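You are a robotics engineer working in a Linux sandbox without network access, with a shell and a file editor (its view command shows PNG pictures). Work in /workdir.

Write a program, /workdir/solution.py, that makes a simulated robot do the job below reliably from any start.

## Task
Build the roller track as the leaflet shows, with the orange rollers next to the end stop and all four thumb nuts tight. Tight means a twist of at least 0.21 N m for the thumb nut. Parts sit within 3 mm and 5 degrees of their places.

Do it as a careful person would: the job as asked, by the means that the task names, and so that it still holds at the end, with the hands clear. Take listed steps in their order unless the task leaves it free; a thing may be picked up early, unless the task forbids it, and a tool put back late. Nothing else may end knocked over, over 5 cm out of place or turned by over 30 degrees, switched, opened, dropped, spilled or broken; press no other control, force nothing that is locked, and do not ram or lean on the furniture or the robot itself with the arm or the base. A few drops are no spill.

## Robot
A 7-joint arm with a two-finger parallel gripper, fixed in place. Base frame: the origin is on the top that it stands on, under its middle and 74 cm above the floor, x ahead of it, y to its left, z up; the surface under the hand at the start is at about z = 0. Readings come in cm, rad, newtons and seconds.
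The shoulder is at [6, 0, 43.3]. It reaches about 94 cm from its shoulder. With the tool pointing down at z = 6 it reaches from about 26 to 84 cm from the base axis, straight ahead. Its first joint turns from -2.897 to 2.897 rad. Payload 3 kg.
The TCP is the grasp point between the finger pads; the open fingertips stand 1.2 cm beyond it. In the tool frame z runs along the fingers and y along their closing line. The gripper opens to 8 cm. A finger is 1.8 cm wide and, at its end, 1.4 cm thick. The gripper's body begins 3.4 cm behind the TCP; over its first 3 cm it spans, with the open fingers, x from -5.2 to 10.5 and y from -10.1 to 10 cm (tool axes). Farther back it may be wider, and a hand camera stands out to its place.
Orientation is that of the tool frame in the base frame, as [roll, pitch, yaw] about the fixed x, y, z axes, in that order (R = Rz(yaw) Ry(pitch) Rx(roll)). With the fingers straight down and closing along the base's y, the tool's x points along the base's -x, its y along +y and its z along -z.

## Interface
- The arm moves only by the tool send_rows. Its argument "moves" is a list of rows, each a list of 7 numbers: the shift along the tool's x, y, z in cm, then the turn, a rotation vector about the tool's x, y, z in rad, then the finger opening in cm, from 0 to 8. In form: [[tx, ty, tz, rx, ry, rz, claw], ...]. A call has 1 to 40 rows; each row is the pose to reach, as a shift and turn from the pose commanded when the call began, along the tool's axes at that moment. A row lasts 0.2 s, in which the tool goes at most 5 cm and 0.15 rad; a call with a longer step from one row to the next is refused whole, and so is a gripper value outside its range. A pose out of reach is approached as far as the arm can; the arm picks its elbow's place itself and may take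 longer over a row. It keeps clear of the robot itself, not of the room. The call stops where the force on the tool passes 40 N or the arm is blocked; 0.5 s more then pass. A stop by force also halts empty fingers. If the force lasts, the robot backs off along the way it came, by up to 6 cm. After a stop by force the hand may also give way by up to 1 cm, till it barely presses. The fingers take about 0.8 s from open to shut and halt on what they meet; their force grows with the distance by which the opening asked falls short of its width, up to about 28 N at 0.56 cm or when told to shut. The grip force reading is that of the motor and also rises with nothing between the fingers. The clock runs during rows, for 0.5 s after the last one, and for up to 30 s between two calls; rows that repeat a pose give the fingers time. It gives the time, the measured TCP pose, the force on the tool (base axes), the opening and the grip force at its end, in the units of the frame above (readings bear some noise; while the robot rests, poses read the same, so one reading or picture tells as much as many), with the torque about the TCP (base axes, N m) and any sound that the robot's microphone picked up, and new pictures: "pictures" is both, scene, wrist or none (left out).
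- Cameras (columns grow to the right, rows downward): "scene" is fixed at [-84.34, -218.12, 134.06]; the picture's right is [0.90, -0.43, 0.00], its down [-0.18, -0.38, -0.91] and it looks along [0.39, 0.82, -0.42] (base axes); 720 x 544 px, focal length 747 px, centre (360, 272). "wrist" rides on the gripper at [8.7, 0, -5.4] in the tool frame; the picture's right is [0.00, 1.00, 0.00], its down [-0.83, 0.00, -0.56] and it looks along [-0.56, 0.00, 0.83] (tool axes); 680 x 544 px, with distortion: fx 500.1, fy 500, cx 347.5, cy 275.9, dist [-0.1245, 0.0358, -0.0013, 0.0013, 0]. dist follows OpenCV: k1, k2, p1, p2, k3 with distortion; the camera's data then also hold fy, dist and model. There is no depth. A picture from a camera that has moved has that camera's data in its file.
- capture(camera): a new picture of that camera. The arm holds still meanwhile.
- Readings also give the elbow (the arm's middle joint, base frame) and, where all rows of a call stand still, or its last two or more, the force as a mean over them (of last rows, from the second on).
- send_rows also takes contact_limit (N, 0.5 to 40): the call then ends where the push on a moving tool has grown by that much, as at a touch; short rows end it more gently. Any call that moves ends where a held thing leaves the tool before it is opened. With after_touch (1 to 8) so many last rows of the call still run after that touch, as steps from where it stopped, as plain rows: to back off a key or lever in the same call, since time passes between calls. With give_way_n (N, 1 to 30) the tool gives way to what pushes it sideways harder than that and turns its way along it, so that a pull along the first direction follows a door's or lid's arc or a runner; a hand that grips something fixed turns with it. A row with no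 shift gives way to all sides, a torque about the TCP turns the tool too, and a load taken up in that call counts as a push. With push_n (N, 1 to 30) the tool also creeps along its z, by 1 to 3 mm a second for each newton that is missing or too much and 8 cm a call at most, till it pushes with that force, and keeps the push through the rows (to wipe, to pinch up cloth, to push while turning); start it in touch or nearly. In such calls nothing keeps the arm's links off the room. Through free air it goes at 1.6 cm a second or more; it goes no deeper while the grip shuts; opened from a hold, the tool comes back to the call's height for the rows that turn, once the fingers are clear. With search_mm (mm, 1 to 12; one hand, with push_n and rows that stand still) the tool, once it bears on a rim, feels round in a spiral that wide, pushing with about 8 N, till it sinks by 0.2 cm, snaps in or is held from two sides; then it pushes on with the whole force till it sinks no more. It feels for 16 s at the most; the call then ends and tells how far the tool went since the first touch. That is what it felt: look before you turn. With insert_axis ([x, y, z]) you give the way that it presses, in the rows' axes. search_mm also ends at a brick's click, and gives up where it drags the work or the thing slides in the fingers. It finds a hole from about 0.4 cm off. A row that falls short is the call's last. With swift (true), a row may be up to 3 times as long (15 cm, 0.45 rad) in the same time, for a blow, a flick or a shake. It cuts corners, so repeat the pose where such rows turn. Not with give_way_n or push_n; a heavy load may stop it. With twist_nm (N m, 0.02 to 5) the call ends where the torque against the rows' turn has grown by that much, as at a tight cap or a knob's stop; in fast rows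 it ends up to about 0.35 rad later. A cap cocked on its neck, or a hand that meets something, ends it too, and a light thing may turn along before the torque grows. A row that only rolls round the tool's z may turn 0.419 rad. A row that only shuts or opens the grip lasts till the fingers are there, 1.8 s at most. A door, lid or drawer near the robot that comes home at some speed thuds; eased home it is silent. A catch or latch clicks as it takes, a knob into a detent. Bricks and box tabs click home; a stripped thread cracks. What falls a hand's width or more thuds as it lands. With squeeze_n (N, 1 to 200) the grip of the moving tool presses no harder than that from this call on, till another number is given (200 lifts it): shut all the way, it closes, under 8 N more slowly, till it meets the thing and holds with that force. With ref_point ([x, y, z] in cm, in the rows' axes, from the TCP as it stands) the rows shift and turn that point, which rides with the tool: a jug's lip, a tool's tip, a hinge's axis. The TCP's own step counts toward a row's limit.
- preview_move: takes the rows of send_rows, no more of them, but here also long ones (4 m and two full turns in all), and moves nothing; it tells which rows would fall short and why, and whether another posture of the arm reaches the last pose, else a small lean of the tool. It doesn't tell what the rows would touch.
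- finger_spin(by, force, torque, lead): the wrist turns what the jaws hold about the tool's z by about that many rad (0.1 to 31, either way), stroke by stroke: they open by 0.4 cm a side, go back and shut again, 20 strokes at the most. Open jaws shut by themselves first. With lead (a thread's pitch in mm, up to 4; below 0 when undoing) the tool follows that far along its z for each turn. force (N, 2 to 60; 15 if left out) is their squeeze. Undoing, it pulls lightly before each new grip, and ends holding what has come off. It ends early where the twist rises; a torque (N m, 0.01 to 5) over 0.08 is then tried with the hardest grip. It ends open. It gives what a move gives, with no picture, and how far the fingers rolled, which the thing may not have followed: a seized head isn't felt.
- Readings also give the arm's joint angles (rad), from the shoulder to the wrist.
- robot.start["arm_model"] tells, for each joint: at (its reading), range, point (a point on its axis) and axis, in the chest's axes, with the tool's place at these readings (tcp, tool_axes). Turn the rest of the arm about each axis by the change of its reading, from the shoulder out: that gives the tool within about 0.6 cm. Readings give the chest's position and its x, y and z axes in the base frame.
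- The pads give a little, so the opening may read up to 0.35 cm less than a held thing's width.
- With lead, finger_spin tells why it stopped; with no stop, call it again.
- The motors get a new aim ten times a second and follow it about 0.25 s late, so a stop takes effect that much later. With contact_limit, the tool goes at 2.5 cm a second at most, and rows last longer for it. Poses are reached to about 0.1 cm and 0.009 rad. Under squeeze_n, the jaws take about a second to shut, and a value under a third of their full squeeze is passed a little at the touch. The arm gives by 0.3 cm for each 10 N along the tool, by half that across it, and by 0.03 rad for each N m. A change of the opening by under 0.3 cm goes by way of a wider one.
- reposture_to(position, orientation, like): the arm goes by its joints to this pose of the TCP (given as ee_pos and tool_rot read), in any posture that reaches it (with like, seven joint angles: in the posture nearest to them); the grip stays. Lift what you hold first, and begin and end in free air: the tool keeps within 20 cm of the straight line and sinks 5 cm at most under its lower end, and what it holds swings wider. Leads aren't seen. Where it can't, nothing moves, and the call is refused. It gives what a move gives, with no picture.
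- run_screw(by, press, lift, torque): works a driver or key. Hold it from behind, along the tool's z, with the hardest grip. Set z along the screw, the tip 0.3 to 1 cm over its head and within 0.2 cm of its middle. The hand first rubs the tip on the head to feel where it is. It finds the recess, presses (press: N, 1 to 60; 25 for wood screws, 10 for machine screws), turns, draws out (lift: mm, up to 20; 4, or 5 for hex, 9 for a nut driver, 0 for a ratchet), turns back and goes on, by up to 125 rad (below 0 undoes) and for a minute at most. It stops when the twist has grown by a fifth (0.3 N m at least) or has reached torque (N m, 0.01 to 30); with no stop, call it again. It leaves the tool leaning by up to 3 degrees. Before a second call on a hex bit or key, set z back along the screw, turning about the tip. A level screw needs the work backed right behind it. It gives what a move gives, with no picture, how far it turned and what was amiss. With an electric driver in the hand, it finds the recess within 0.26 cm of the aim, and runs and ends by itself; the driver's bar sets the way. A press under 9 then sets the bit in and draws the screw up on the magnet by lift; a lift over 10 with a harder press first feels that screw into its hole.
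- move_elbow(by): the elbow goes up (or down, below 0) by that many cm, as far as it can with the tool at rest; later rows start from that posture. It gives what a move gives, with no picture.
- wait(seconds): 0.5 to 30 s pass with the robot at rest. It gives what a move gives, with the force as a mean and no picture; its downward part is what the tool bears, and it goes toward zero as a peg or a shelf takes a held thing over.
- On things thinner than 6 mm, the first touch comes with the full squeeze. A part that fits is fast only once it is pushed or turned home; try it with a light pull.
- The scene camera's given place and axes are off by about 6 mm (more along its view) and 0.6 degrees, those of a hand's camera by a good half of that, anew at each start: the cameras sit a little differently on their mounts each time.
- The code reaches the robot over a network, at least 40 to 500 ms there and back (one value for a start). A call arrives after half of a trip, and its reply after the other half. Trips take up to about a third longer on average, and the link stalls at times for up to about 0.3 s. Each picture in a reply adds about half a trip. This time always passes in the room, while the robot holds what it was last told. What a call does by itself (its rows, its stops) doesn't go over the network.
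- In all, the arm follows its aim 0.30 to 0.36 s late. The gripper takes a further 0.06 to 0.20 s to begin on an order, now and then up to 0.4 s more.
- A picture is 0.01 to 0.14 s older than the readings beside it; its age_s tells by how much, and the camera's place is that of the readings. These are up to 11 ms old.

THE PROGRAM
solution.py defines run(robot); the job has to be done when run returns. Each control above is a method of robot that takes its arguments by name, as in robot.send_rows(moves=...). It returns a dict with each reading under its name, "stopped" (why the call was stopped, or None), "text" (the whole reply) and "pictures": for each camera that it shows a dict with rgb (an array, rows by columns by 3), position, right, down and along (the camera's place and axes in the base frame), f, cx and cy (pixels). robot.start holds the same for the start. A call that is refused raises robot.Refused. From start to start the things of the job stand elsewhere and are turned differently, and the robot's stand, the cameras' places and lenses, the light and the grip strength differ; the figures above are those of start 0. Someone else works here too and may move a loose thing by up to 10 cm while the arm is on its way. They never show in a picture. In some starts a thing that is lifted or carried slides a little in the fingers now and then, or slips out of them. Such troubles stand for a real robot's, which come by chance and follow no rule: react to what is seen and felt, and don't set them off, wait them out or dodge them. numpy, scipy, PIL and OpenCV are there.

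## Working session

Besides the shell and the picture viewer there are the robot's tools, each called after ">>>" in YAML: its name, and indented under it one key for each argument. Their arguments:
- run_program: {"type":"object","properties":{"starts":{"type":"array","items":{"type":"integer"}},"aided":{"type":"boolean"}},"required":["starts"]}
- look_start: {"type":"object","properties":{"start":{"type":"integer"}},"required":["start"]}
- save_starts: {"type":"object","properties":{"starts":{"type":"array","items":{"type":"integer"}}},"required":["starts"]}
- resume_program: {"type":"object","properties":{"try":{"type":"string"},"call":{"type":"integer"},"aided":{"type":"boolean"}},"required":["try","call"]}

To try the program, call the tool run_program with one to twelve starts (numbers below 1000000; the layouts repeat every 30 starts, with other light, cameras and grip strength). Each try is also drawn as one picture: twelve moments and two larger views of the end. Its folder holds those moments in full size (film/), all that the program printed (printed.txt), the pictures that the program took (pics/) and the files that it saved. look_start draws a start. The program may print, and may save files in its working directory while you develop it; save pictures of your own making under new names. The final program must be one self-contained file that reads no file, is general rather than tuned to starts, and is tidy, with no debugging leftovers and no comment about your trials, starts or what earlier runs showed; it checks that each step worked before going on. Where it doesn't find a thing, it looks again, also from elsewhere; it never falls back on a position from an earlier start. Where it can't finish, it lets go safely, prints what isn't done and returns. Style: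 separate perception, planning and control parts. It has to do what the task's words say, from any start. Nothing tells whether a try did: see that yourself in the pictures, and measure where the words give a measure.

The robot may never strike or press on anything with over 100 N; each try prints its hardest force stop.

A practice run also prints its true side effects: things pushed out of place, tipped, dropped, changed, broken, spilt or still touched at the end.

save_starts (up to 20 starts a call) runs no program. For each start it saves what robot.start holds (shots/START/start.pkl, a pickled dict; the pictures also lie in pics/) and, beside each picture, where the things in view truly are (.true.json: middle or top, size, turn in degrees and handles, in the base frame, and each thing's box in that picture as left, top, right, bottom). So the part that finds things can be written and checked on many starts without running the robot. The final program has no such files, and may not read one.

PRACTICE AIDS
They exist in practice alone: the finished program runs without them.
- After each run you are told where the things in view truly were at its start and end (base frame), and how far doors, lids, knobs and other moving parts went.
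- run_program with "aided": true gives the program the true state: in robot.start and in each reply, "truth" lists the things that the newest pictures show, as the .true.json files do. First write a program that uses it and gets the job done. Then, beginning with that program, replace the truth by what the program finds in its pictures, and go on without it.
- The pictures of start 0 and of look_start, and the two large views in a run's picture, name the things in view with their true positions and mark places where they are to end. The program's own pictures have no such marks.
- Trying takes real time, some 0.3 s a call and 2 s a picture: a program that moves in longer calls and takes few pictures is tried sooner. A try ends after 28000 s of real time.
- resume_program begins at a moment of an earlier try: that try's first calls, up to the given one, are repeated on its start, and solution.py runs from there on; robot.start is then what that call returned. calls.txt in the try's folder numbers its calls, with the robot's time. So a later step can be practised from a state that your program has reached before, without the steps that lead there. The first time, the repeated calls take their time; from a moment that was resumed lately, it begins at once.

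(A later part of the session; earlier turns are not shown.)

View /tmp/a.png

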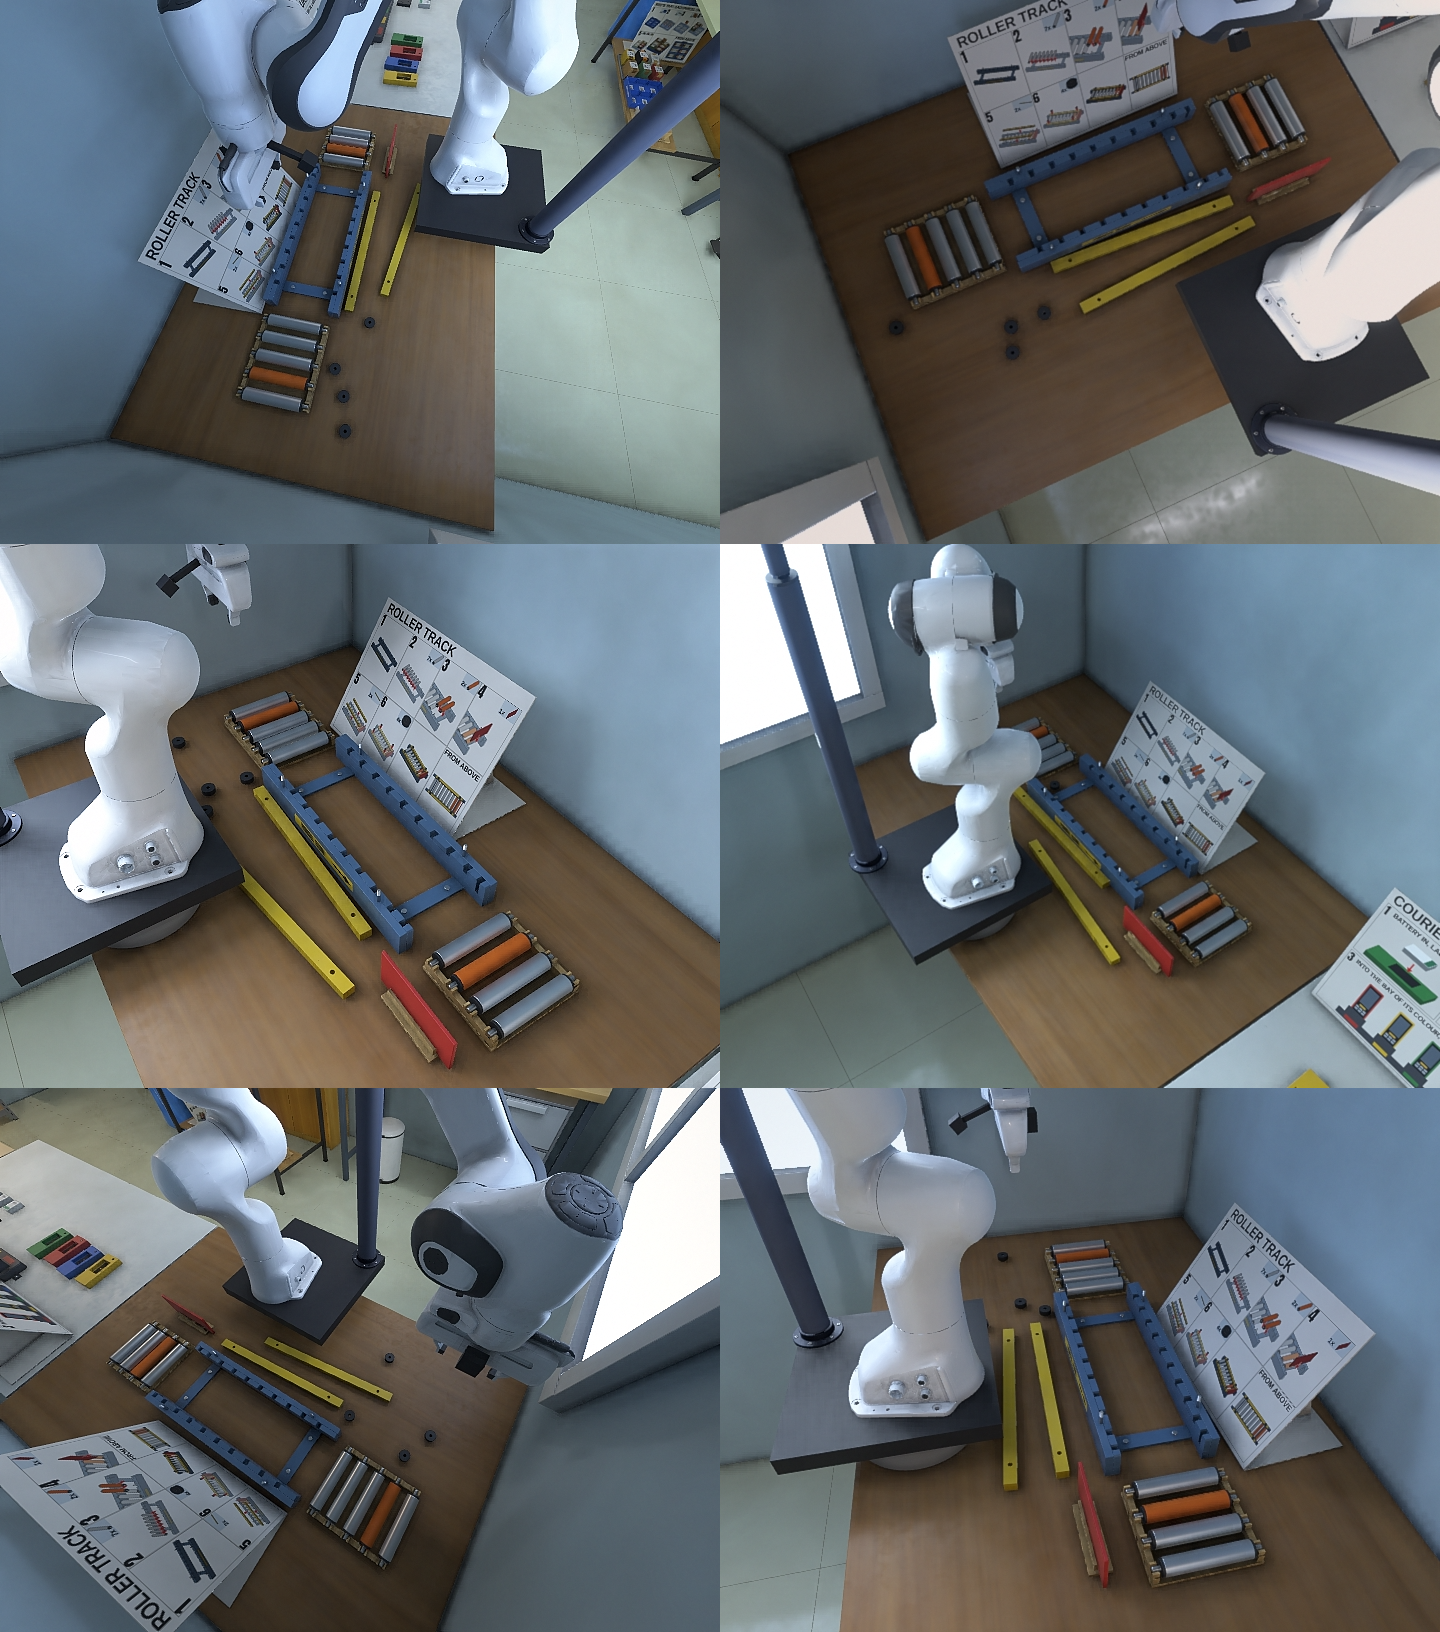

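View /tmp/b.png

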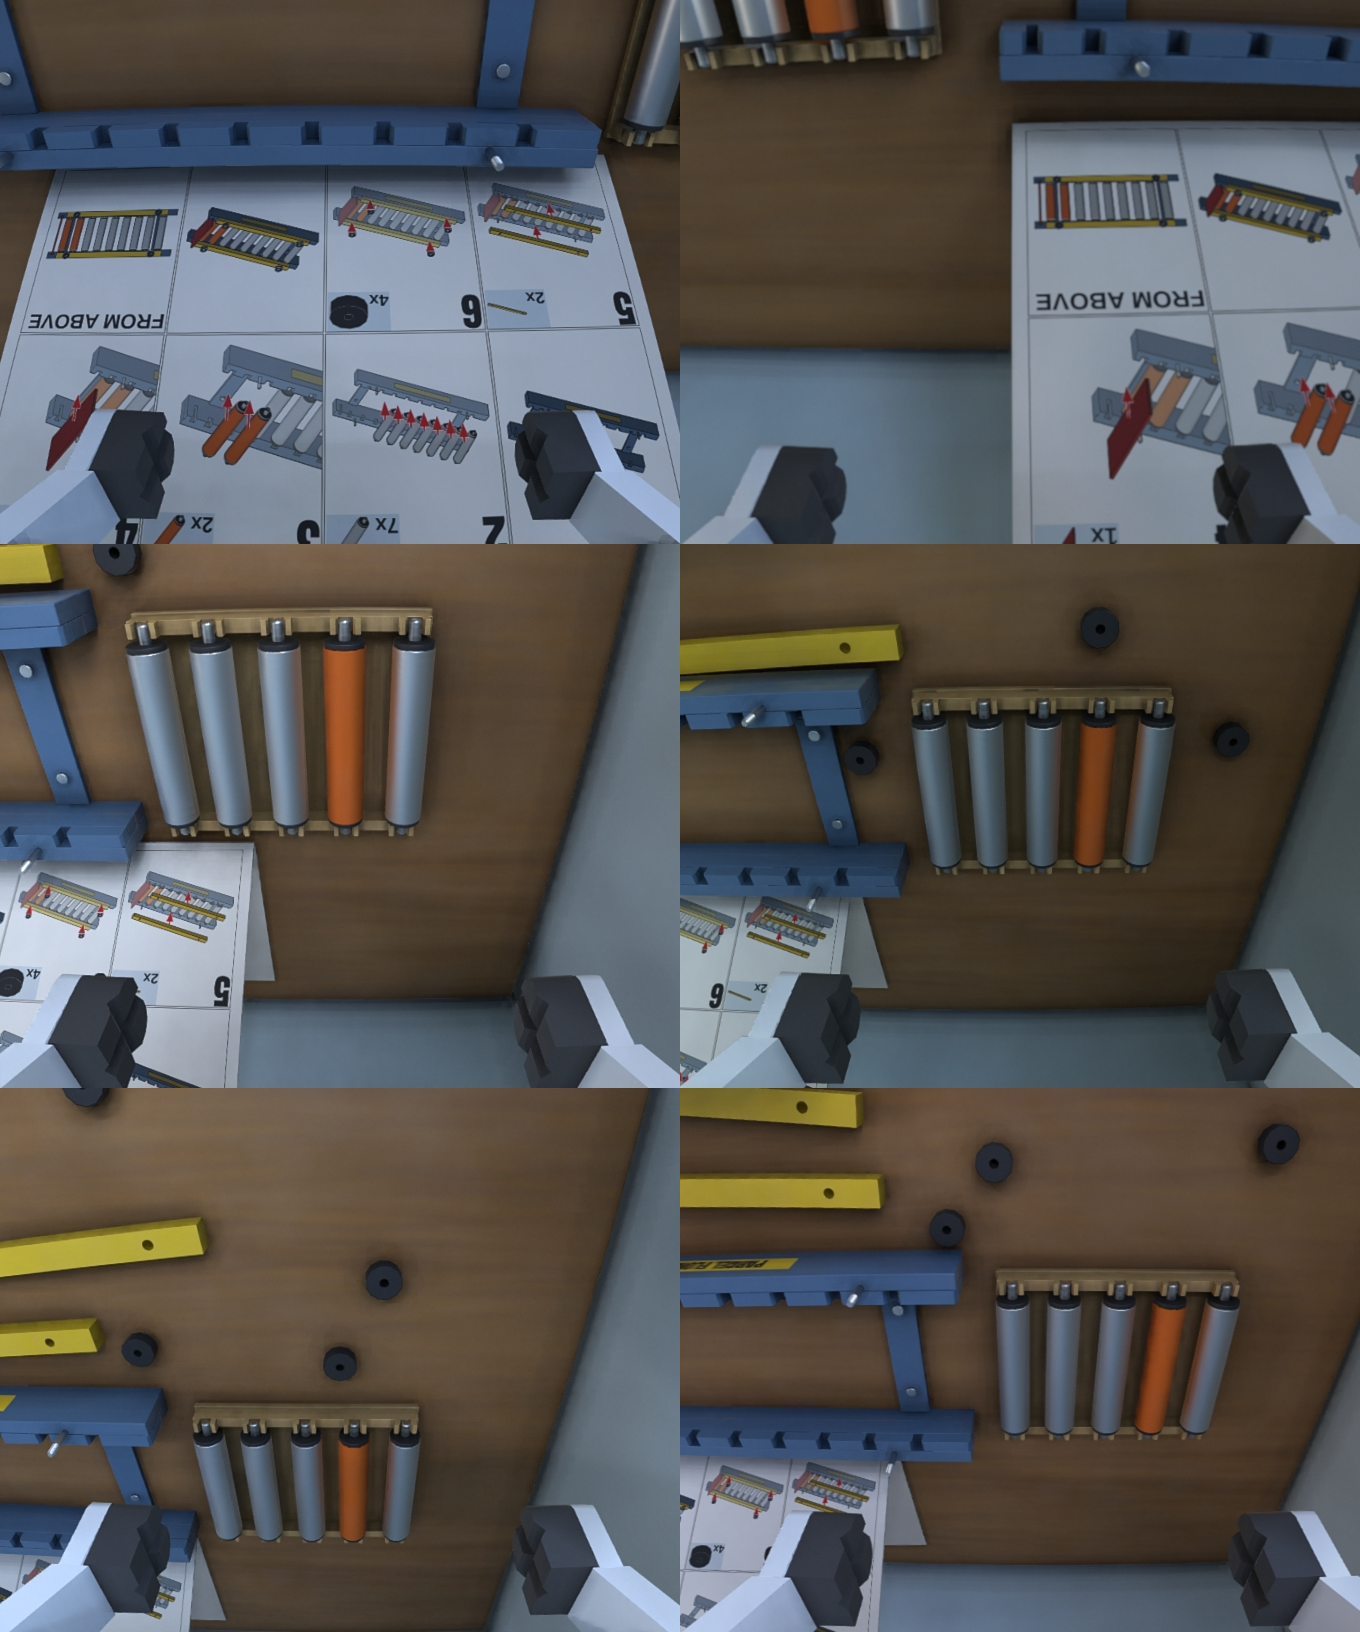

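```bash
cd /workdir; cat > /tmp/m.py <<'E'
import json,pickle,cv2,numpy as np
for s in range(30):
    d=pickle.load(open(f'shots/{s}/start.pkl','rb'))
    seen=[]
    for c in ['scene','wrist']:
        for t in json.load(open(f'shots/{s}/pics/000_{c}.true.json'))['things']:
            k=(t['name'],t['centre'],t['yaw'])
            if k not in seen: seen.append(k)
    f=lambda n:[(k[1][0],k[1][1],k[2]) for k in seen if k[0]==n]
    print(s,'stop',f('red end stop'),'br',[a[:2] for a in f('brake roller')],'bars',f('yellow guide bar'),'nuts',[a[:2] for a in f('thumb nut')],'leaf',f('track leaflet'), set(k[0] for k in seen)-{'red end stop','brake roller','yellow guide bar','thumb nut','track leaflet','steel roller'})
E
python3 /tmp/m.py
```

```text
0 stop [(25.5, -19.6, 0.0)] br [(40.5, 55.2), (40.5, -18.8)] bars [(19.1, 6.1, -90.0), (27.3, 13.9, -85.0)] nuts [(17.1, 48.5)] leaf [(60.6, 19.4, -90.0)] set()
1 stop [(25.5, -9.6, 0.0)] br [(40.5, 65.2), (40.5, -8.8)] bars [(16.8, 19.6, -98.0), (27.7, 25.6, -91.0)] nuts [(22.9, 72.8), (24.8, 66.0), (28.1, 60.4), (22.0, 47.6)] leaf [] set()
2 stop [(25.5, -9.6, 0.0)] br [(40.5, 65.1), (40.5, -8.9)] bars [(19.7, 19.7, -86.0), (27.7, 21.8, -92.0)] nuts [(29.7, 75.3), (15.8, 55.8), (20.6, 54.2), (20.6, 47.0)] leaf [] set()
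3 stop [(25.5, -44.6, 0.0)] br [(40.5, 30.2), (40.5, -43.8)] bars [(17.2, -16.0, -82.0), (28.0, -8.7, 89.0)] nuts [(20.6, 34.2), (20.1, 16.9), (17.2, 11.3), (28.0, 15.8)] leaf [] set()
4 stop [(25.5, -34.6, 0.0)] br [(40.5, 40.2), (40.5, -33.8)] bars [(19.8, -13.3, -95.0), (28.5, 5.3, -89.0)] nuts [(36.1, 51.5), (27.2, 39.9), (37.5, 20.7)] leaf [] set()
5 stop [(25.5, -19.6, 0.0)] br [(40.5, 55.1), (40.5, -18.9)] bars [(17.6, 24.2, -85.0), (25.3, 13.8, -87.0)] nuts [(19.3, 57.2), (26.9, 53.9), (5.5, 37.9), (25.5, 37.2)] leaf [] set()
6 stop [(25.5, -29.6, 0.0)] br [(40.5, 45.2), (40.5, -28.8)] bars [(16.9, 1.4, -96.0), (24.2, 2.1, -92.0)] nuts [(21.3, 51.9), (23.0, 30.9), (28.0, 27.0)] leaf [] set()
7 stop [(25.5, -44.6, 0.0)] br [(40.5, 30.2), (40.5, -43.8)] bars [(17.7, -4.6, -89.0), (23.8, -14.2, -87.0)] nuts [(25.1, 26.7), (37.3, 9.9)] leaf [(61.4, -8.7, -92.0)] set()
8 stop [(25.5, -19.6, 0.0)] br [(40.5, 55.1), (40.5, -18.9)] bars [(17.6, 8.1, -97.0), (28.1, 16.1, -92.0)] nuts [(27.4, 57.7), (27.2, 47.1)] leaf [(62.4, 16.2, -89.0)] set()
9 stop [(25.5, -34.6, 0.0)] br [(40.5, 40.2), (40.5, -33.8)] bars [(18.7, 2.0, -99.0), (26.2, -4.3, -91.0)] nuts [(45.8, 10.7)] leaf [(60.1, 1.2, -89.0)] set()
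10 stop [(25.5, -44.6, 0.0)] br [(40.5, 30.2), (40.5, -43.8)] bars [(18.4, -14.9, -84.0), (25.6, -13.3, -88.0)] nuts [(27.0, 36.8), (16.8, 26.8), (17.9, 18.8), (35.8, 1.0)] leaf [] set()
11 stop [(25.5, -29.6, 0.0)] br [(40.5, 45.2), (40.5, -28.8)] bars [(19.8, 9.7, -87.0), (27.0, 3.1, -84.0)] nuts [(9.0, 30.1)] leaf [(61.6, 4.5, -89.0)] set()
12 stop [(4.2, -31.9, -45.0)] br [(67.6, 10.3), (15.3, -42.0)] bars [(17.6, -5.8, -138.0), (26.1, -5.8, -134.0)] nuts [(51.6, 31.9), (57.1, 16.9), (49.4, 11.8), (41.5, 2.3)] leaf [] set()
13 stop [(25.5, -19.6, 0.0)] br [(40.5, 55.1), (40.5, -18.9)] bars [(26.5, 11.6, -83.0)] nuts [(27.5, 61.0), (35.2, 34.3), (25.3, 38.9)] leaf [(60.9, 16.7, -92.0)] set()
14 stop [] br [(74.7, 17.4), (22.4, -34.9)] bars [(31.5, 3.5, -133.0), (33.2, -3.9, -140.0)] nuts [(53.0, 30.1), (58.9, 20.1), (53.8, 13.7), (49.7, 22.4)] leaf [] set()
15 stop [(25.5, -34.6, 0.0)] br [(40.5, 40.1), (40.5, -33.9)] bars [(16.0, 6.4, -86.0), (24.2, -0.5, -85.0)] nuts [(27.5, 38.2), (27.2, 29.3)] leaf [] set()
16 stop [(11.2, -24.8, -45.0)] br [(74.7, 17.4), (22.4, -34.9)] bars [(29.1, 6.7, -123.0), (38.6, -0.4, -132.0)] nuts [(80.0, 26.5), (59.6, 31.9), (59.1, 22.5), (48.9, 20.4)] leaf [] set()
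17 stop [(25.5, -34.6, 0.0)] br [(40.5, 40.2), (40.5, -33.8)] bars [(15.8, -4.5, -91.0), (21.7, -3.3, -93.0)] nuts [(22.8, 54.0), (22.7, 36.9), (20.4, 26.9), (28.4, 29.7)] leaf [] set()
18 stop [(11.2, -24.8, -45.0)] br [(74.7, 17.4), (22.4, -34.9)] bars [(29.4, 6.7, -145.0), (35.5, 0.3, -133.0)] nuts [(68.2, 29.7), (55.9, 27.7), (61.4, 21.2), (51.7, 17.3)] leaf [] set()
19 stop [(25.5, -19.6, 0.0)] br [(40.5, 55.2), (40.5, -18.8)] bars [(17.6, 12.6, -87.0), (27.8, 12.7, -89.0)] nuts [(38.7, 29.6)] leaf [(62.1, 14.0, -90.0)] set()
20 stop [(25.5, -34.6, 0.0)] br [(40.5, 40.2), (40.5, -33.8)] bars [(20.3, 0.5, -86.0), (26.4, -4.7, -87.0)] nuts [(26.3, 36.8), (45.0, 9.7)] leaf [] set()
21 stop [(25.5, -34.6, 0.0)] br [(40.5, 40.1), (40.5, -33.9)] bars [(18.5, 9.9, -88.0), (25.4, -4.2, -86.0)] nuts [(14.0, 41.4), (12.2, 29.8), (35.6, 21.5)] leaf [(62.1, -0.2, -90.0)] set()
22 stop [(11.2, -24.8, -45.0)] br [(74.7, 17.4), (22.4, -34.9)] bars [(27.3, 0.3, -129.0), (35.9, -4.5, -136.0)] nuts [(54.8, 26.9), (63.8, 26.5), (46.8, 26.7)] leaf [] set()
23 stop [] br [(40.5, 65.1), (40.5, -8.9)] bars [(18.4, 27.6, -84.0), (24.8, 22.8, -91.0)] nuts [(24.6, 77.8), (26.2, 66.1), (16.2, 56.0), (25.6, 46.9)] leaf [] set()
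24 stop [(25.5, -9.6, 0.0)] br [(40.5, 65.2), (40.5, -8.8)] bars [(17.6, 25.0, -89.0), (27.9, 22.5, -89.0)] nuts [(17.7, 66.1), (20.3, 57.0), (35.0, 47.1)] leaf [(62.8, 20.5, -89.0)] set()
25 stop [(25.5, -19.6, 0.0)] br [(40.5, 55.2), (40.5, -18.8)] bars [(17.5, 17.6, -94.0), (24.4, 11.8, -91.0)] nuts [(24.0, 61.8)] leaf [(61.0, 11.6, -94.0)] set()
26 stop [(25.5, -29.6, 0.0)] br [(40.5, 45.2), (40.5, -28.8)] bars [(18.7, 14.6, -93.0), (25.0, 4.1, -94.0)] nuts [(22.3, 41.6), (37.1, 16.1)] leaf [(62.9, 4.4, -90.0)] set()
27 stop [(25.5, -19.6, 0.0)] br [(40.5, 55.2), (40.5, -18.8)] bars [(17.5, 20.6, -89.0), (24.6, 11.1, -87.0)] nuts [(7.8, 57.6), (8.5, 38.8), (36.6, 25.2)] leaf [(59.8, 12.1, -90.0)] set()
28 stop [(25.5, -34.6, 0.0)] br [(40.5, 40.1), (40.5, -33.9)] bars [(17.2, -1.5, -100.0), (28.4, 6.1, -88.0)] nuts [(23.7, 36.5), (44.7, 21.4)] leaf [(61.4, 8.1, -88.0)] set()
29 stop [(25.5, -34.6, 0.0)] br [(40.5, 40.2), (40.5, -33.8)] bars [(18.9, 6.8, -88.0), (25.1, -3.4, -92.0)] nuts [(28.3, 25.8), (36.2, 9.4)] leaf [(61.2, -6.3, -88.0)] set()
```

>>> look_start:
  start: 3

```text
t: 0.0
ee_pos: [34.0, 29.92, 30.02]
tool_rot: [-3.141, 0.0, 3.142]
force: [-0.6, -0.4, 0.4]
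torque: [-0.02, 0.02, 0.01]
finger_gap: 8.01
finger_force: 0.0
joint angles: [0.787, -0.194, 0.033, 2.672, 0.01, 0.665, 0.81]
elbow: [7.33, 1.38, 75.6]
chest position: [0.01, -0.0, 43.3]
chest axes: [[1.0, 0.0004, 0.0], [-0.0004, 1.0, 0.0], [0.0, 0.0, 1.0]]
pictures: runs/003_start3/pics/000_scene.png, runs/003_start3/pics/000_wrist.png
```

View /workdir/runs/003_start3/pics/000_scene.png

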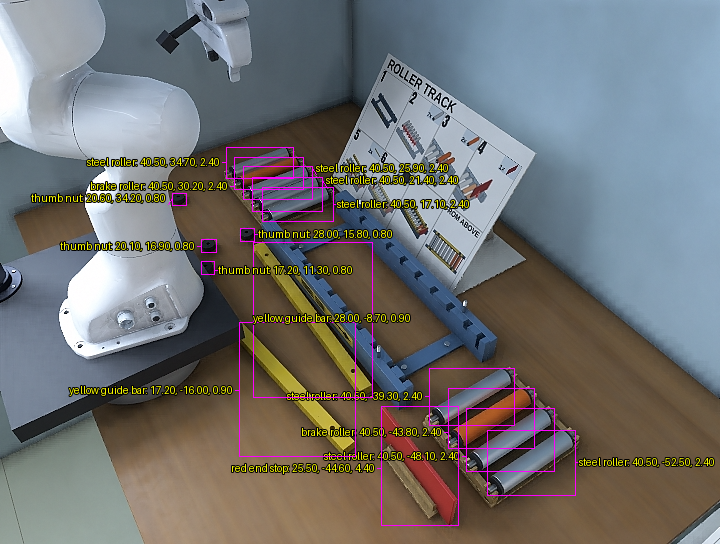

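```bash
cd /workdir; python3 -c "
import cv2,numpy as np
ims=[cv2.imread(f'shots/{s}/pics/000_scene.png') for s in (12,14,16,18,22,17)]
cv2.imwrite('/tmp/a.png',np.vstack([np.hstack(ims[i:i+2]) for i in (0,2,4)]))
"
```

```text
(no output)
```

View /tmp/a.png

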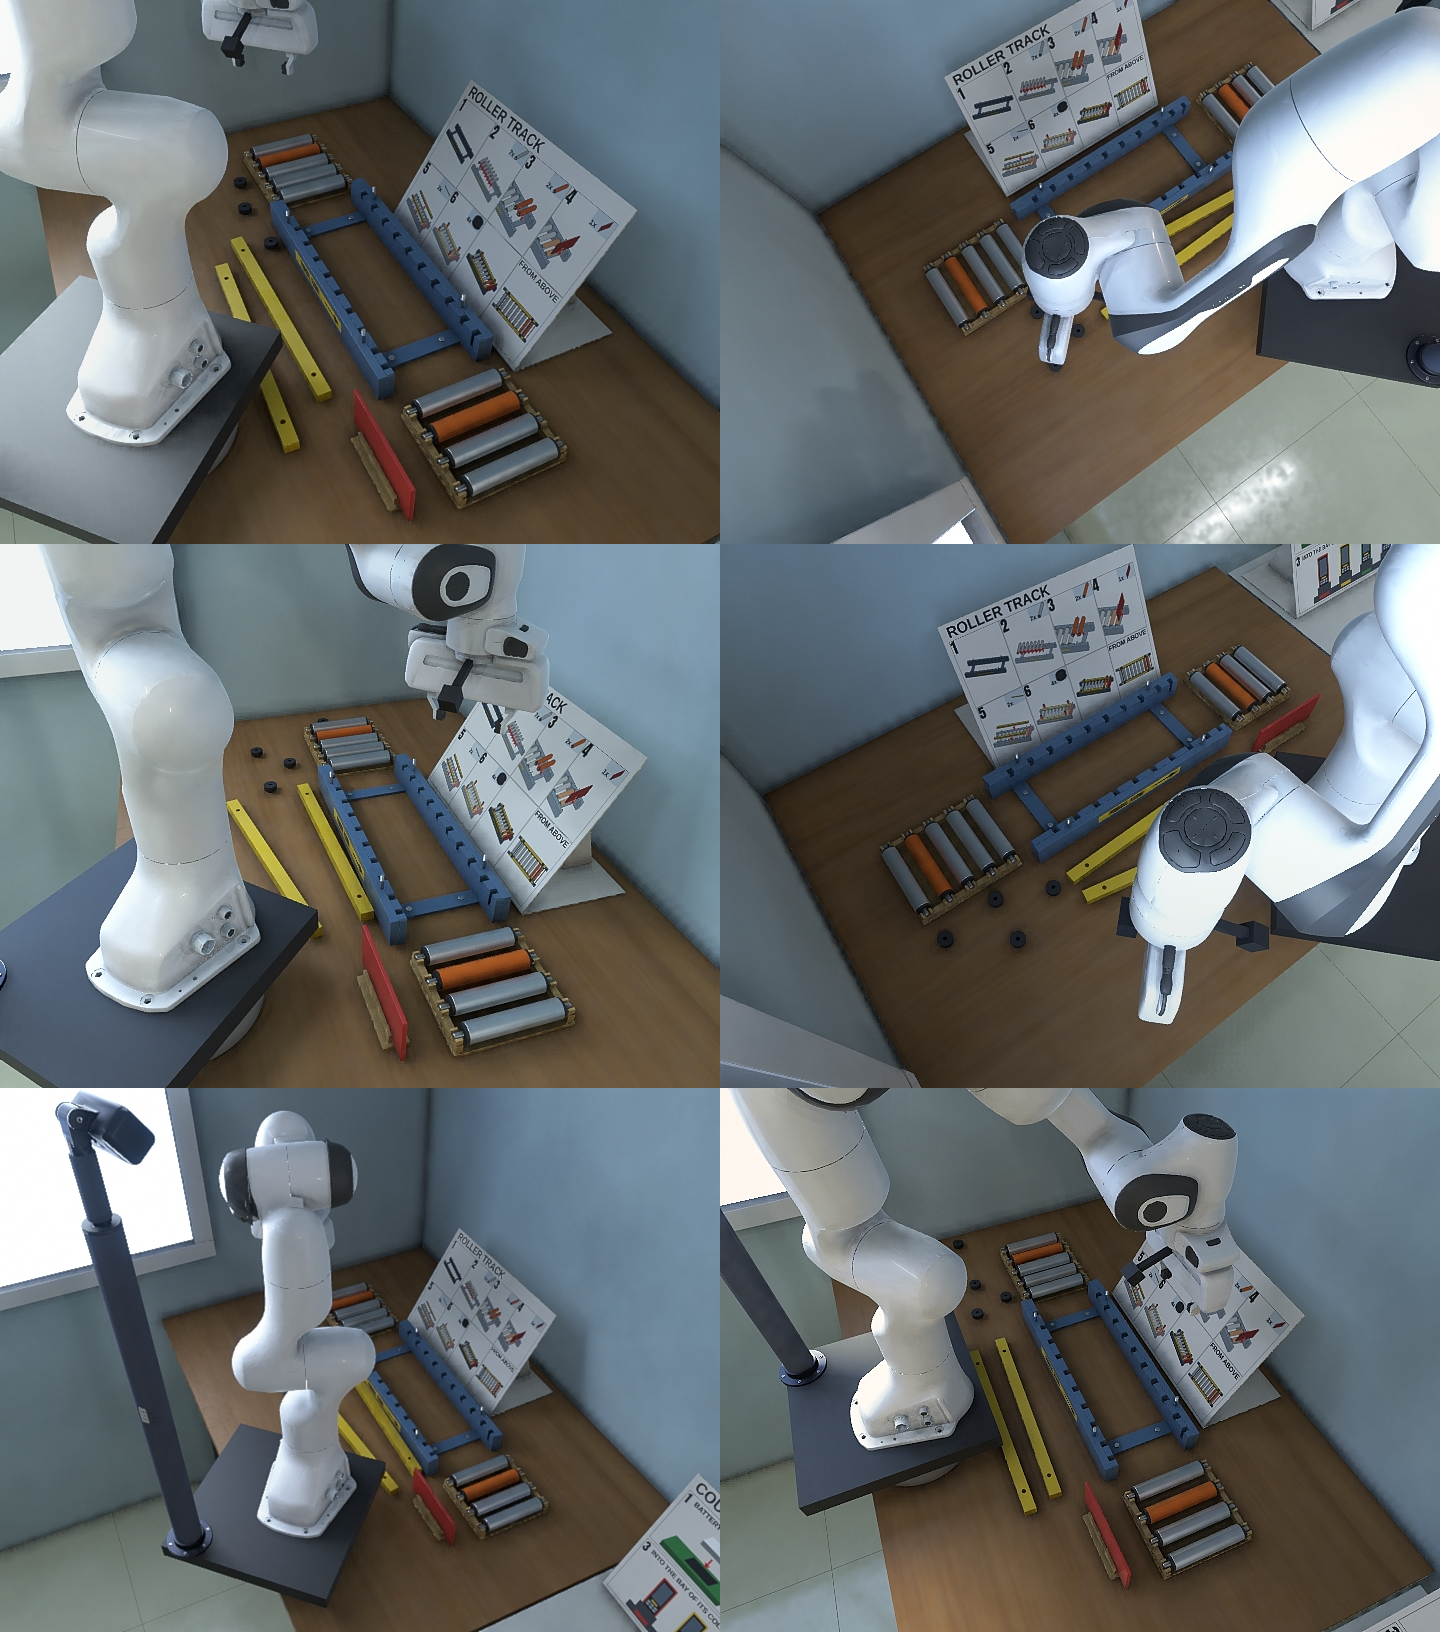

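```bash
mkdir -p /workdir/dev; cd /workdir; cat > dev/lib0.py <<'E'
import numpy as np, cv2, pickle
from scipy.spatial.transform import Rotation as Rot
def down(yaw):
    """tool down; tool x points along base direction yaw"""
    c,s=np.cos(yaw),np.sin(yaw)
    return np.array([[c,s,0],[s,-c,0],[0,0,-1.0]])
def tilt(R,axis,a): return R@Rot.from_rotvec(np.array(axis,float)*a).as_matrix()
class Arm:
    def __init__(s,robot):
        s.r=robot; s.take(robot.start); s.gap=8.0; s.n=0; s.log=[]
    def take(s,o):
        s.o=o; s.p=np.array(o['ee_pos'],float); s.R=Rot.from_euler('xyz',o['tool_rot']).as_matrix(); return o
    def rows(s,p,R,gap,step=4.0,turn=0.12):
        d=s.R.T@(np.array(p,float)-s.p); w=Rot.from_matrix(s.R.T@R).as_rotvec()
        n=int(max(1,np.ceil(np.linalg.norm(d)/step),np.ceil(np.linalg.norm(w)/turn)))
        return [[*map(float,d*k/n),*map(float,w*k/n),float(gap)] for k in range(1,n+1)]
    def go(s,p,R=None,gap=None,step=4.0,turn=0.12,hold=1,**kw):
        R=s.R if R is None else R
        if gap is not None: s.gap=gap
        rows=s.rows(p,R,s.gap,step,turn); rows+= [rows[-1]]*hold
        o=s.take(s.r.send_rows(moves=rows[:40],**kw))
        print('go',np.round(p,2),'->',o['ee_pos'],'rerr %.3f'%np.linalg.norm(Rot.from_matrix(s.R.T@R).as_rotvec()),o['stopped'],'F',o['force'],'gap',o['finger_gap'],'q',o['joint angles'],'t',o['t'])
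        return o
    def shot(s,cam='wrist'):
        o=s.r.capture(camera=cam)
        pic=dict(o['pictures'][cam]); pic['p']=s.p.copy(); pic['R']=s.R.copy(); pic['truth']=o.get('truth')
        s.log.append(pic); return pic
    def save(s): pickle.dump(s.log,open('log.pkl','wb'))
E
cat dev/lib0.py > solution.py; cat >> solution.py <<'E'
def run(robot):
    a=Arm(robot)
    print(robot.start.get('truth'))
    D=down(np.pi)
    a.go([38,20,36],D)
    o=robot.capture(camera='wrist'); print({k:v for k,v in o.items() if k!='pictures'})
    # leaflet
    for y in (5,-10,):
        a.go([42,y,30],tilt(D,[0,1,0],-0.5)); a.shot()
    for y in (-14,-4,6):
        a.go([46,y,22],tilt(D,[0,1,0],-0.5)); a.shot()
    V=tilt(D,[0,1,0],0.59)
    for y in (20,5,-10,-25,-40):
        a.go([40,y,30],V); a.shot()
    for y in (-28,-14,0,12):
        a.go([38,y,16],tilt(D,[0,1,0],0.2)); a.shot()
    a.shot('scene')
    a.save()
E
```

```text
(no output)
```

>>> run_program:
  starts: [3]
  aided: true

```text
start 3: the program ran to its end; ended at 25 s after 31 calls; force stops 0; side effects: none; picture: runs/004_start3/film.png
truly, at the start (base frame, cm): steel roller middle [40.5, 34.7, 2.4], turned -90.0 degrees; steel roller middle [40.5, 25.9, 2.4], turned -90.0 degrees; steel roller middle [40.5, 21.4, 2.4], turned -90.0 degrees; steel roller middle [40.5, 17.1, 2.4], turned -90.0 degrees; steel roller middle [40.5, -39.3, 2.4], turned -90.0 degrees; steel roller middle [40.5, -48.1, 2.4], turned -90.0 degrees; steel roller middle [40.5, -52.5, 2.4], turned -90.0 degrees; brake roller middle [40.5, 30.2, 2.4], turned -90.0 degrees; brake roller middle [40.5, -43.8, 2.4], turned -90.0 degrees; red end stop middle [25.5, -44.6, 4.4], turned 0.0 degrees; yellow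 guide bar middle [17.2, -16.0, 0.9], turned -82.0 degrees; yellow guide bar middle [28.0, -8.7, 0.9], turned 89.0 degrees; thumb nut middle [20.6, 34.2, 0.8], turned 102.0 degrees; thumb nut middle [20.1, 16.9, 0.8], turned 79.0 degrees; thumb nut middle [17.2, 11.3, 0.8], turned 65.0 degrees; thumb nut middle [28.0, 15.8, 0.8], turned 81.0 degrees
truly, at the end (base frame, cm): steel roller middle [40.5, 34.7, 2.4], turned -90.0 degrees; steel roller middle [40.5, 25.9, 2.4], turned -90.0 degrees; steel roller middle [40.5, 21.4, 2.4], turned -90.0 degrees; steel roller middle [40.5, 17.1, 2.4], turned -90.0 degrees; steel roller middle [40.5, -39.3, 2.4], turned -90.0 degrees; steel roller middle [40.5, -48.1, 2.4], turned -90.0 degrees; steel roller middle [40.5, -52.5, 2.4], turned -90.0 degrees; brake roller middle [40.5, 30.2, 2.4], turned -90.0 degrees; brake roller middle [40.5, -43.8, 2.4], turned -90.0 degrees; red end stop middle [25.5, -44.6, 4.4], turned 0.0 degrees; yellow guide bar middle [17.2, -16.0, 0.9], turned -82.0 degrees; yellow guide bar middle [28.0, -8.7, 0.9], turned 89.0 degrees; thumb nut middle [20.6, 34.2, 0.8], turned 102.0 degrees; thumb nut middle [20.1, 16.9, 0.8], turned 79.0 degrees; thumb nut middle [17.2, 11.3, 0.8], turned 65.0 degrees; thumb nut middle [28.0, 15.8, 0.8], turned 81.0 degrees
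'size': [2.8, 2.8, 1.6], 'yaw': 102.0, 'tilt': 0, 'foot_top_z': [0.0, 1.6]}, {'name': 'thumb nut', 'centre': [20.1, 16.9, 0.8], 'size': [2.8, 2.8, 1.6], 'yaw': 79.0, 'tilt': 0, 'foot_top_z': [0.0, 1.6]}, {'name': 'thumb nut', 'centre': [17.2, 11.3, 0.8], 'size': [2.8, 2.8, 1.6], 'yaw': 65.0, 'tilt': 0, 'foot_top_z': [0.0, 1.6]}, {'name': 'thumb nut', 'centre': [28.0, 15.8, 0.8], 'size': [2.8, 2.8, 1.6], 'yaw': 81.0, 'tilt': 0, 'foot_top_z': [0.0, 1.6]}]}
go [42  5 30] -> [41.92, 4.98, 30.18] rerr 0.006 None F [0.1, 0.4, 0.0] gap 8.01 q [0.059, -0.375, -0.176, 3.009, -1.131, 0.007, 1.014] t 3.9
go [ 42 -10  30] -> [42.06, -10.14, 30.08] rerr 0.007 None F [-0.4, 0.7, -0.4] gap 8.01 q [0.264, -0.415, -0.894, 2.988, -0.97, 0.028, 0.305] t 5.8
go [ 46 -14  22] -> [45.76, -13.88, 21.83] rerr 0.002 None F [0.2, 0.0, 0.0] gap 8.01 q [1.744, -0.244, -2.225, 2.89, -0.162, -0.339, -0.374] t 8.1
go [46 -4 22] -> [46.06, -4.03, 21.91] rerr 0.003 None F [0.2, 1.0, -0.4] gap 8.01 q [2.128, -0.195, -2.204, 2.951, 0.236, -0.436, -0.363] t 9.8
go [46  6 22] -> [46.19, 5.92, 21.96] rerr 0.003 None F [0.5, -0.3, -0.3] gap 8.01 q [2.59, -0.23, -2.227, 2.882, 0.745, -0.494, -0.457] t 11.6
go [40 20 30] -> [45.57, 7.52, 22.97] rerr 0.972 None F [0.6, 0.1, 0.5] gap 8.01 q [2.847, -0.15, -2.351, 2.663, 1.658, -0.279, -1.243] t 13.2
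go [40  5 30] -> [43.82, 6.78, 24.99] rerr 0.688 None F [-0.2, -0.4, 0.3] gap 8.01 q [2.85, -0.269, -2.574, 2.271, 2.827, -0.567, -2.632] t 15.2
go [ 40 -10  30] -> [43.73, 6.47, 24.98] rerr 0.681 None F [1.3, 0.2, 0.3] gap 8.01 q [2.827, -0.271, -2.566, 2.271, 2.84, -0.571, -2.656] t 16.3
go [ 40 -25  30] -> [43.59, 6.07, 24.87] rerr 0.681 None F [-0.1, -0.3, 0.7] gap 8.01 q [2.813, -0.271, -2.562, 2.278, 2.84, -0.565, -2.665] t 17.4
go [ 40 -40  30] -> [43.48, 5.11, 24.89] rerr 0.668 None F [0.7, 0.4, 0.3] gap 8.01 q [2.779, -0.272, -2.552, 2.278, 2.841, -0.576, -2.693] t 18.5
go [ 38 -28  16] -> [41.1, -8.49, 20.61] rerr 0.174 None F [-0.1, 0.7, 0.4] gap 8.01 q [2.573, -0.382, -2.73, 2.26, 2.855, -0.572, -3.082] t 20.2
go [ 38 -14  16] -> [40.24, -9.81, 19.37] rerr 0.142 None F [-0.1, 0.9, 0.2] gap 8.01 q [2.588, -0.415, -2.784, 2.253, 2.852, -0.572, -3.114] t 21.4
go [38  0 16] -> [38.54, -3.5, 16.89] rerr 0.057 None F [0.5, -0.3, 0.1] gap 8.01 q [2.779, -0.476, -2.805, 2.281, 2.841, -0.572, -2.922] t 22.9
go [38 12 16] -> [38.06, 3.38, 16.28] rerr 0.045 None F [-0.3, -0.1, -0.3] gap 8.01 q [2.88, -0.508, -2.695, 2.292, 2.78, -0.572, -2.663] t 24.2
```

```bash
cd /workdir; ls runs/004_start3 runs/004_start3/pics | head -70; cat runs/004_start3/calls.txt | head -8 | cut -c1-300; head -c 1500 runs/004_start3/printed.txt | tail -c 100; sed -n 3p runs/004_start3/printed.txt | cut -c1-1500
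```

```text
runs/004_start3:
calls.txt
film
film.png
log.pkl
pics
printed.txt
solution.py

runs/004_start3/pics:
000_scene.json
000_scene.png
000_wrist.json
000_wrist.png
002_wrist.json
002_wrist.png
004_wrist.json
004_wrist.png
007_wrist.json
007_wrist.png
009_wrist.json
009_wrist.png
011_wrist.json
011_wrist.png
014_wrist.json
014_wrist.png
016_wrist.json
016_wrist.png
018_wrist.json
018_wrist.png
020_wrist.json
020_wrist.png
023_wrist.json
023_wrist.png
025_wrist.json
025_wrist.png
027_wrist.json
027_wrist.png
029_wrist.json
029_wrist.png
032_wrist.json
032_wrist.png
034_wrist.json
034_wrist.png
035_scene.json
035_scene.png
1 1.7 s send_rows
2 1.9 s capture
3 3.9 s send_rows
4 4.0 s capture
5 5.8 s send_rows
6 6.0 s capture
7 8.1 s send_rows
8 8.2 s capture
2, 1.8], 'yaw': -82.0, 'tilt': 0, 'foot_top_z': [0.0, 1.8]}, {'name': 'yellow guide bar', 'centre': {'stopped': None, 'text': 'taken', 'taken': '', 'truth': [{'name': 'steel roller', 'centre': [40.5, 34.7, 2.4], 'size': [2.8, 16.6, 2.8], 'yaw': -90.0, 'tilt': 9, 'foot_top_z': [0.8, 4.0]}, {'name': 'steel roller', 'centre': [40.5, 25.9, 2.4], 'size': [2.8, 16.6, 2.8], 'yaw': -90.0, 'tilt': 9, 'foot_top_z': [0.8, 4.0]}, {'name': 'steel roller', 'centre': [40.5, 21.4, 2.4], 'size': [2.8, 16.6, 2.8], 'yaw': -90.0, 'tilt': 9, 'foot_top_z': [0.8, 4.0]}, {'name': 'steel roller', 'centre': [40.5, 17.1, 2.4], 'size': [2.8, 16.6, 2.8], 'yaw': -90.0, 'tilt': 9, 'foot_top_z': [0.8, 4.0]}, {'name': 'steel roller', 'centre': [40.5, -39.3, 2.4], 'size': [2.8, 16.6, 2.8], 'yaw': -90.0, 'tilt': 9, 'foot_top_z': [0.8, 4.0]}, {'name': 'steel roller', 'centre': [40.5, -48.1, 2.4], 'size': [2.8, 16.6, 2.8], 'yaw': -90.0, 'tilt': 9, 'foot_top_z': [0.8, 4.0]}, {'name': 'steel roller', 'centre': [40.5, -52.5, 2.4], 'size': [2.8, 16.6, 2.8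], 'yaw': -90.0, 'tilt': 9, 'foot_top_z': [0.8, 4.0]}, {'name': 'brake roller', 'centre': [40.5, 30.2, 2.4], 'size': [2.8, 16.6, 2.8], 'yaw': -90.0, 'tilt': 9, 'foot_top_z': [0.8, 4.0]}, {'name': 'brake roller', 'centre': [40.5, -43.8, 2.4], 'size': [2.8, 16.6, 2.8], 'yaw': -90.0, 'tilt': 9, 'foot_top_z': [0.8, 4.0]}, {'name': 'red end stop', 'centre': [25.5, -44.6, 4.4], 'size': [0.6, 16.6, 7.5], 'yaw': 0.0, 'tilt': 0, 'foot_top_z': [0.6, 8.1]}, {'name': 'yellow guide bar', 'centre': [17.2, -16.0, 0.9], 'size': [40.0, 2.2, 1.8], 'yaw': -82.0, 'tilt': 0, 'foot_top
```

```bash
cd /workdir; cat > dev/mont.py <<'E'
import sys,cv2,numpy as np
def mont(ims,cols,scale=1.0,out='/tmp/a.png'):
    ims=[cv2.imread(i) if isinstance(i,str) else i for i in ims]
    h=max(i.shape[0] for i in ims); w=max(i.shape[1] for i in ims)
    ims=[cv2.copyMakeBorder(i,0,h-i.shape[0],0,w-i.shape[1],cv2.BORDER_CONSTANT) for i in ims]
    while len(ims)%cols: ims.append(np.zeros_like(ims[0]))
    m=np.vstack([np.hstack(ims[i:i+cols]) for i in range(0,len(ims),cols)])
    if scale!=1: m=cv2.resize(m,None,fx=scale,fy=scale,interpolation=cv2.INTER_AREA if scale<1 else cv2.INTER_CUBIC)
    cv2.imwrite(out,m)
if __name__=='__main__':
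    mont(sys.argv[3:],int(sys.argv[1]),float(sys.argv[2]))
E
python3 -c "
import sys; sys.path.insert(0,'dev')
from mont import *
mont([cv2.imread('runs/004_start3/pics/%03d_wrist.png'%i)[::-1,::-1] for i in (4,7,9,11)],2,1.2)"
```

```text
(no output)
```

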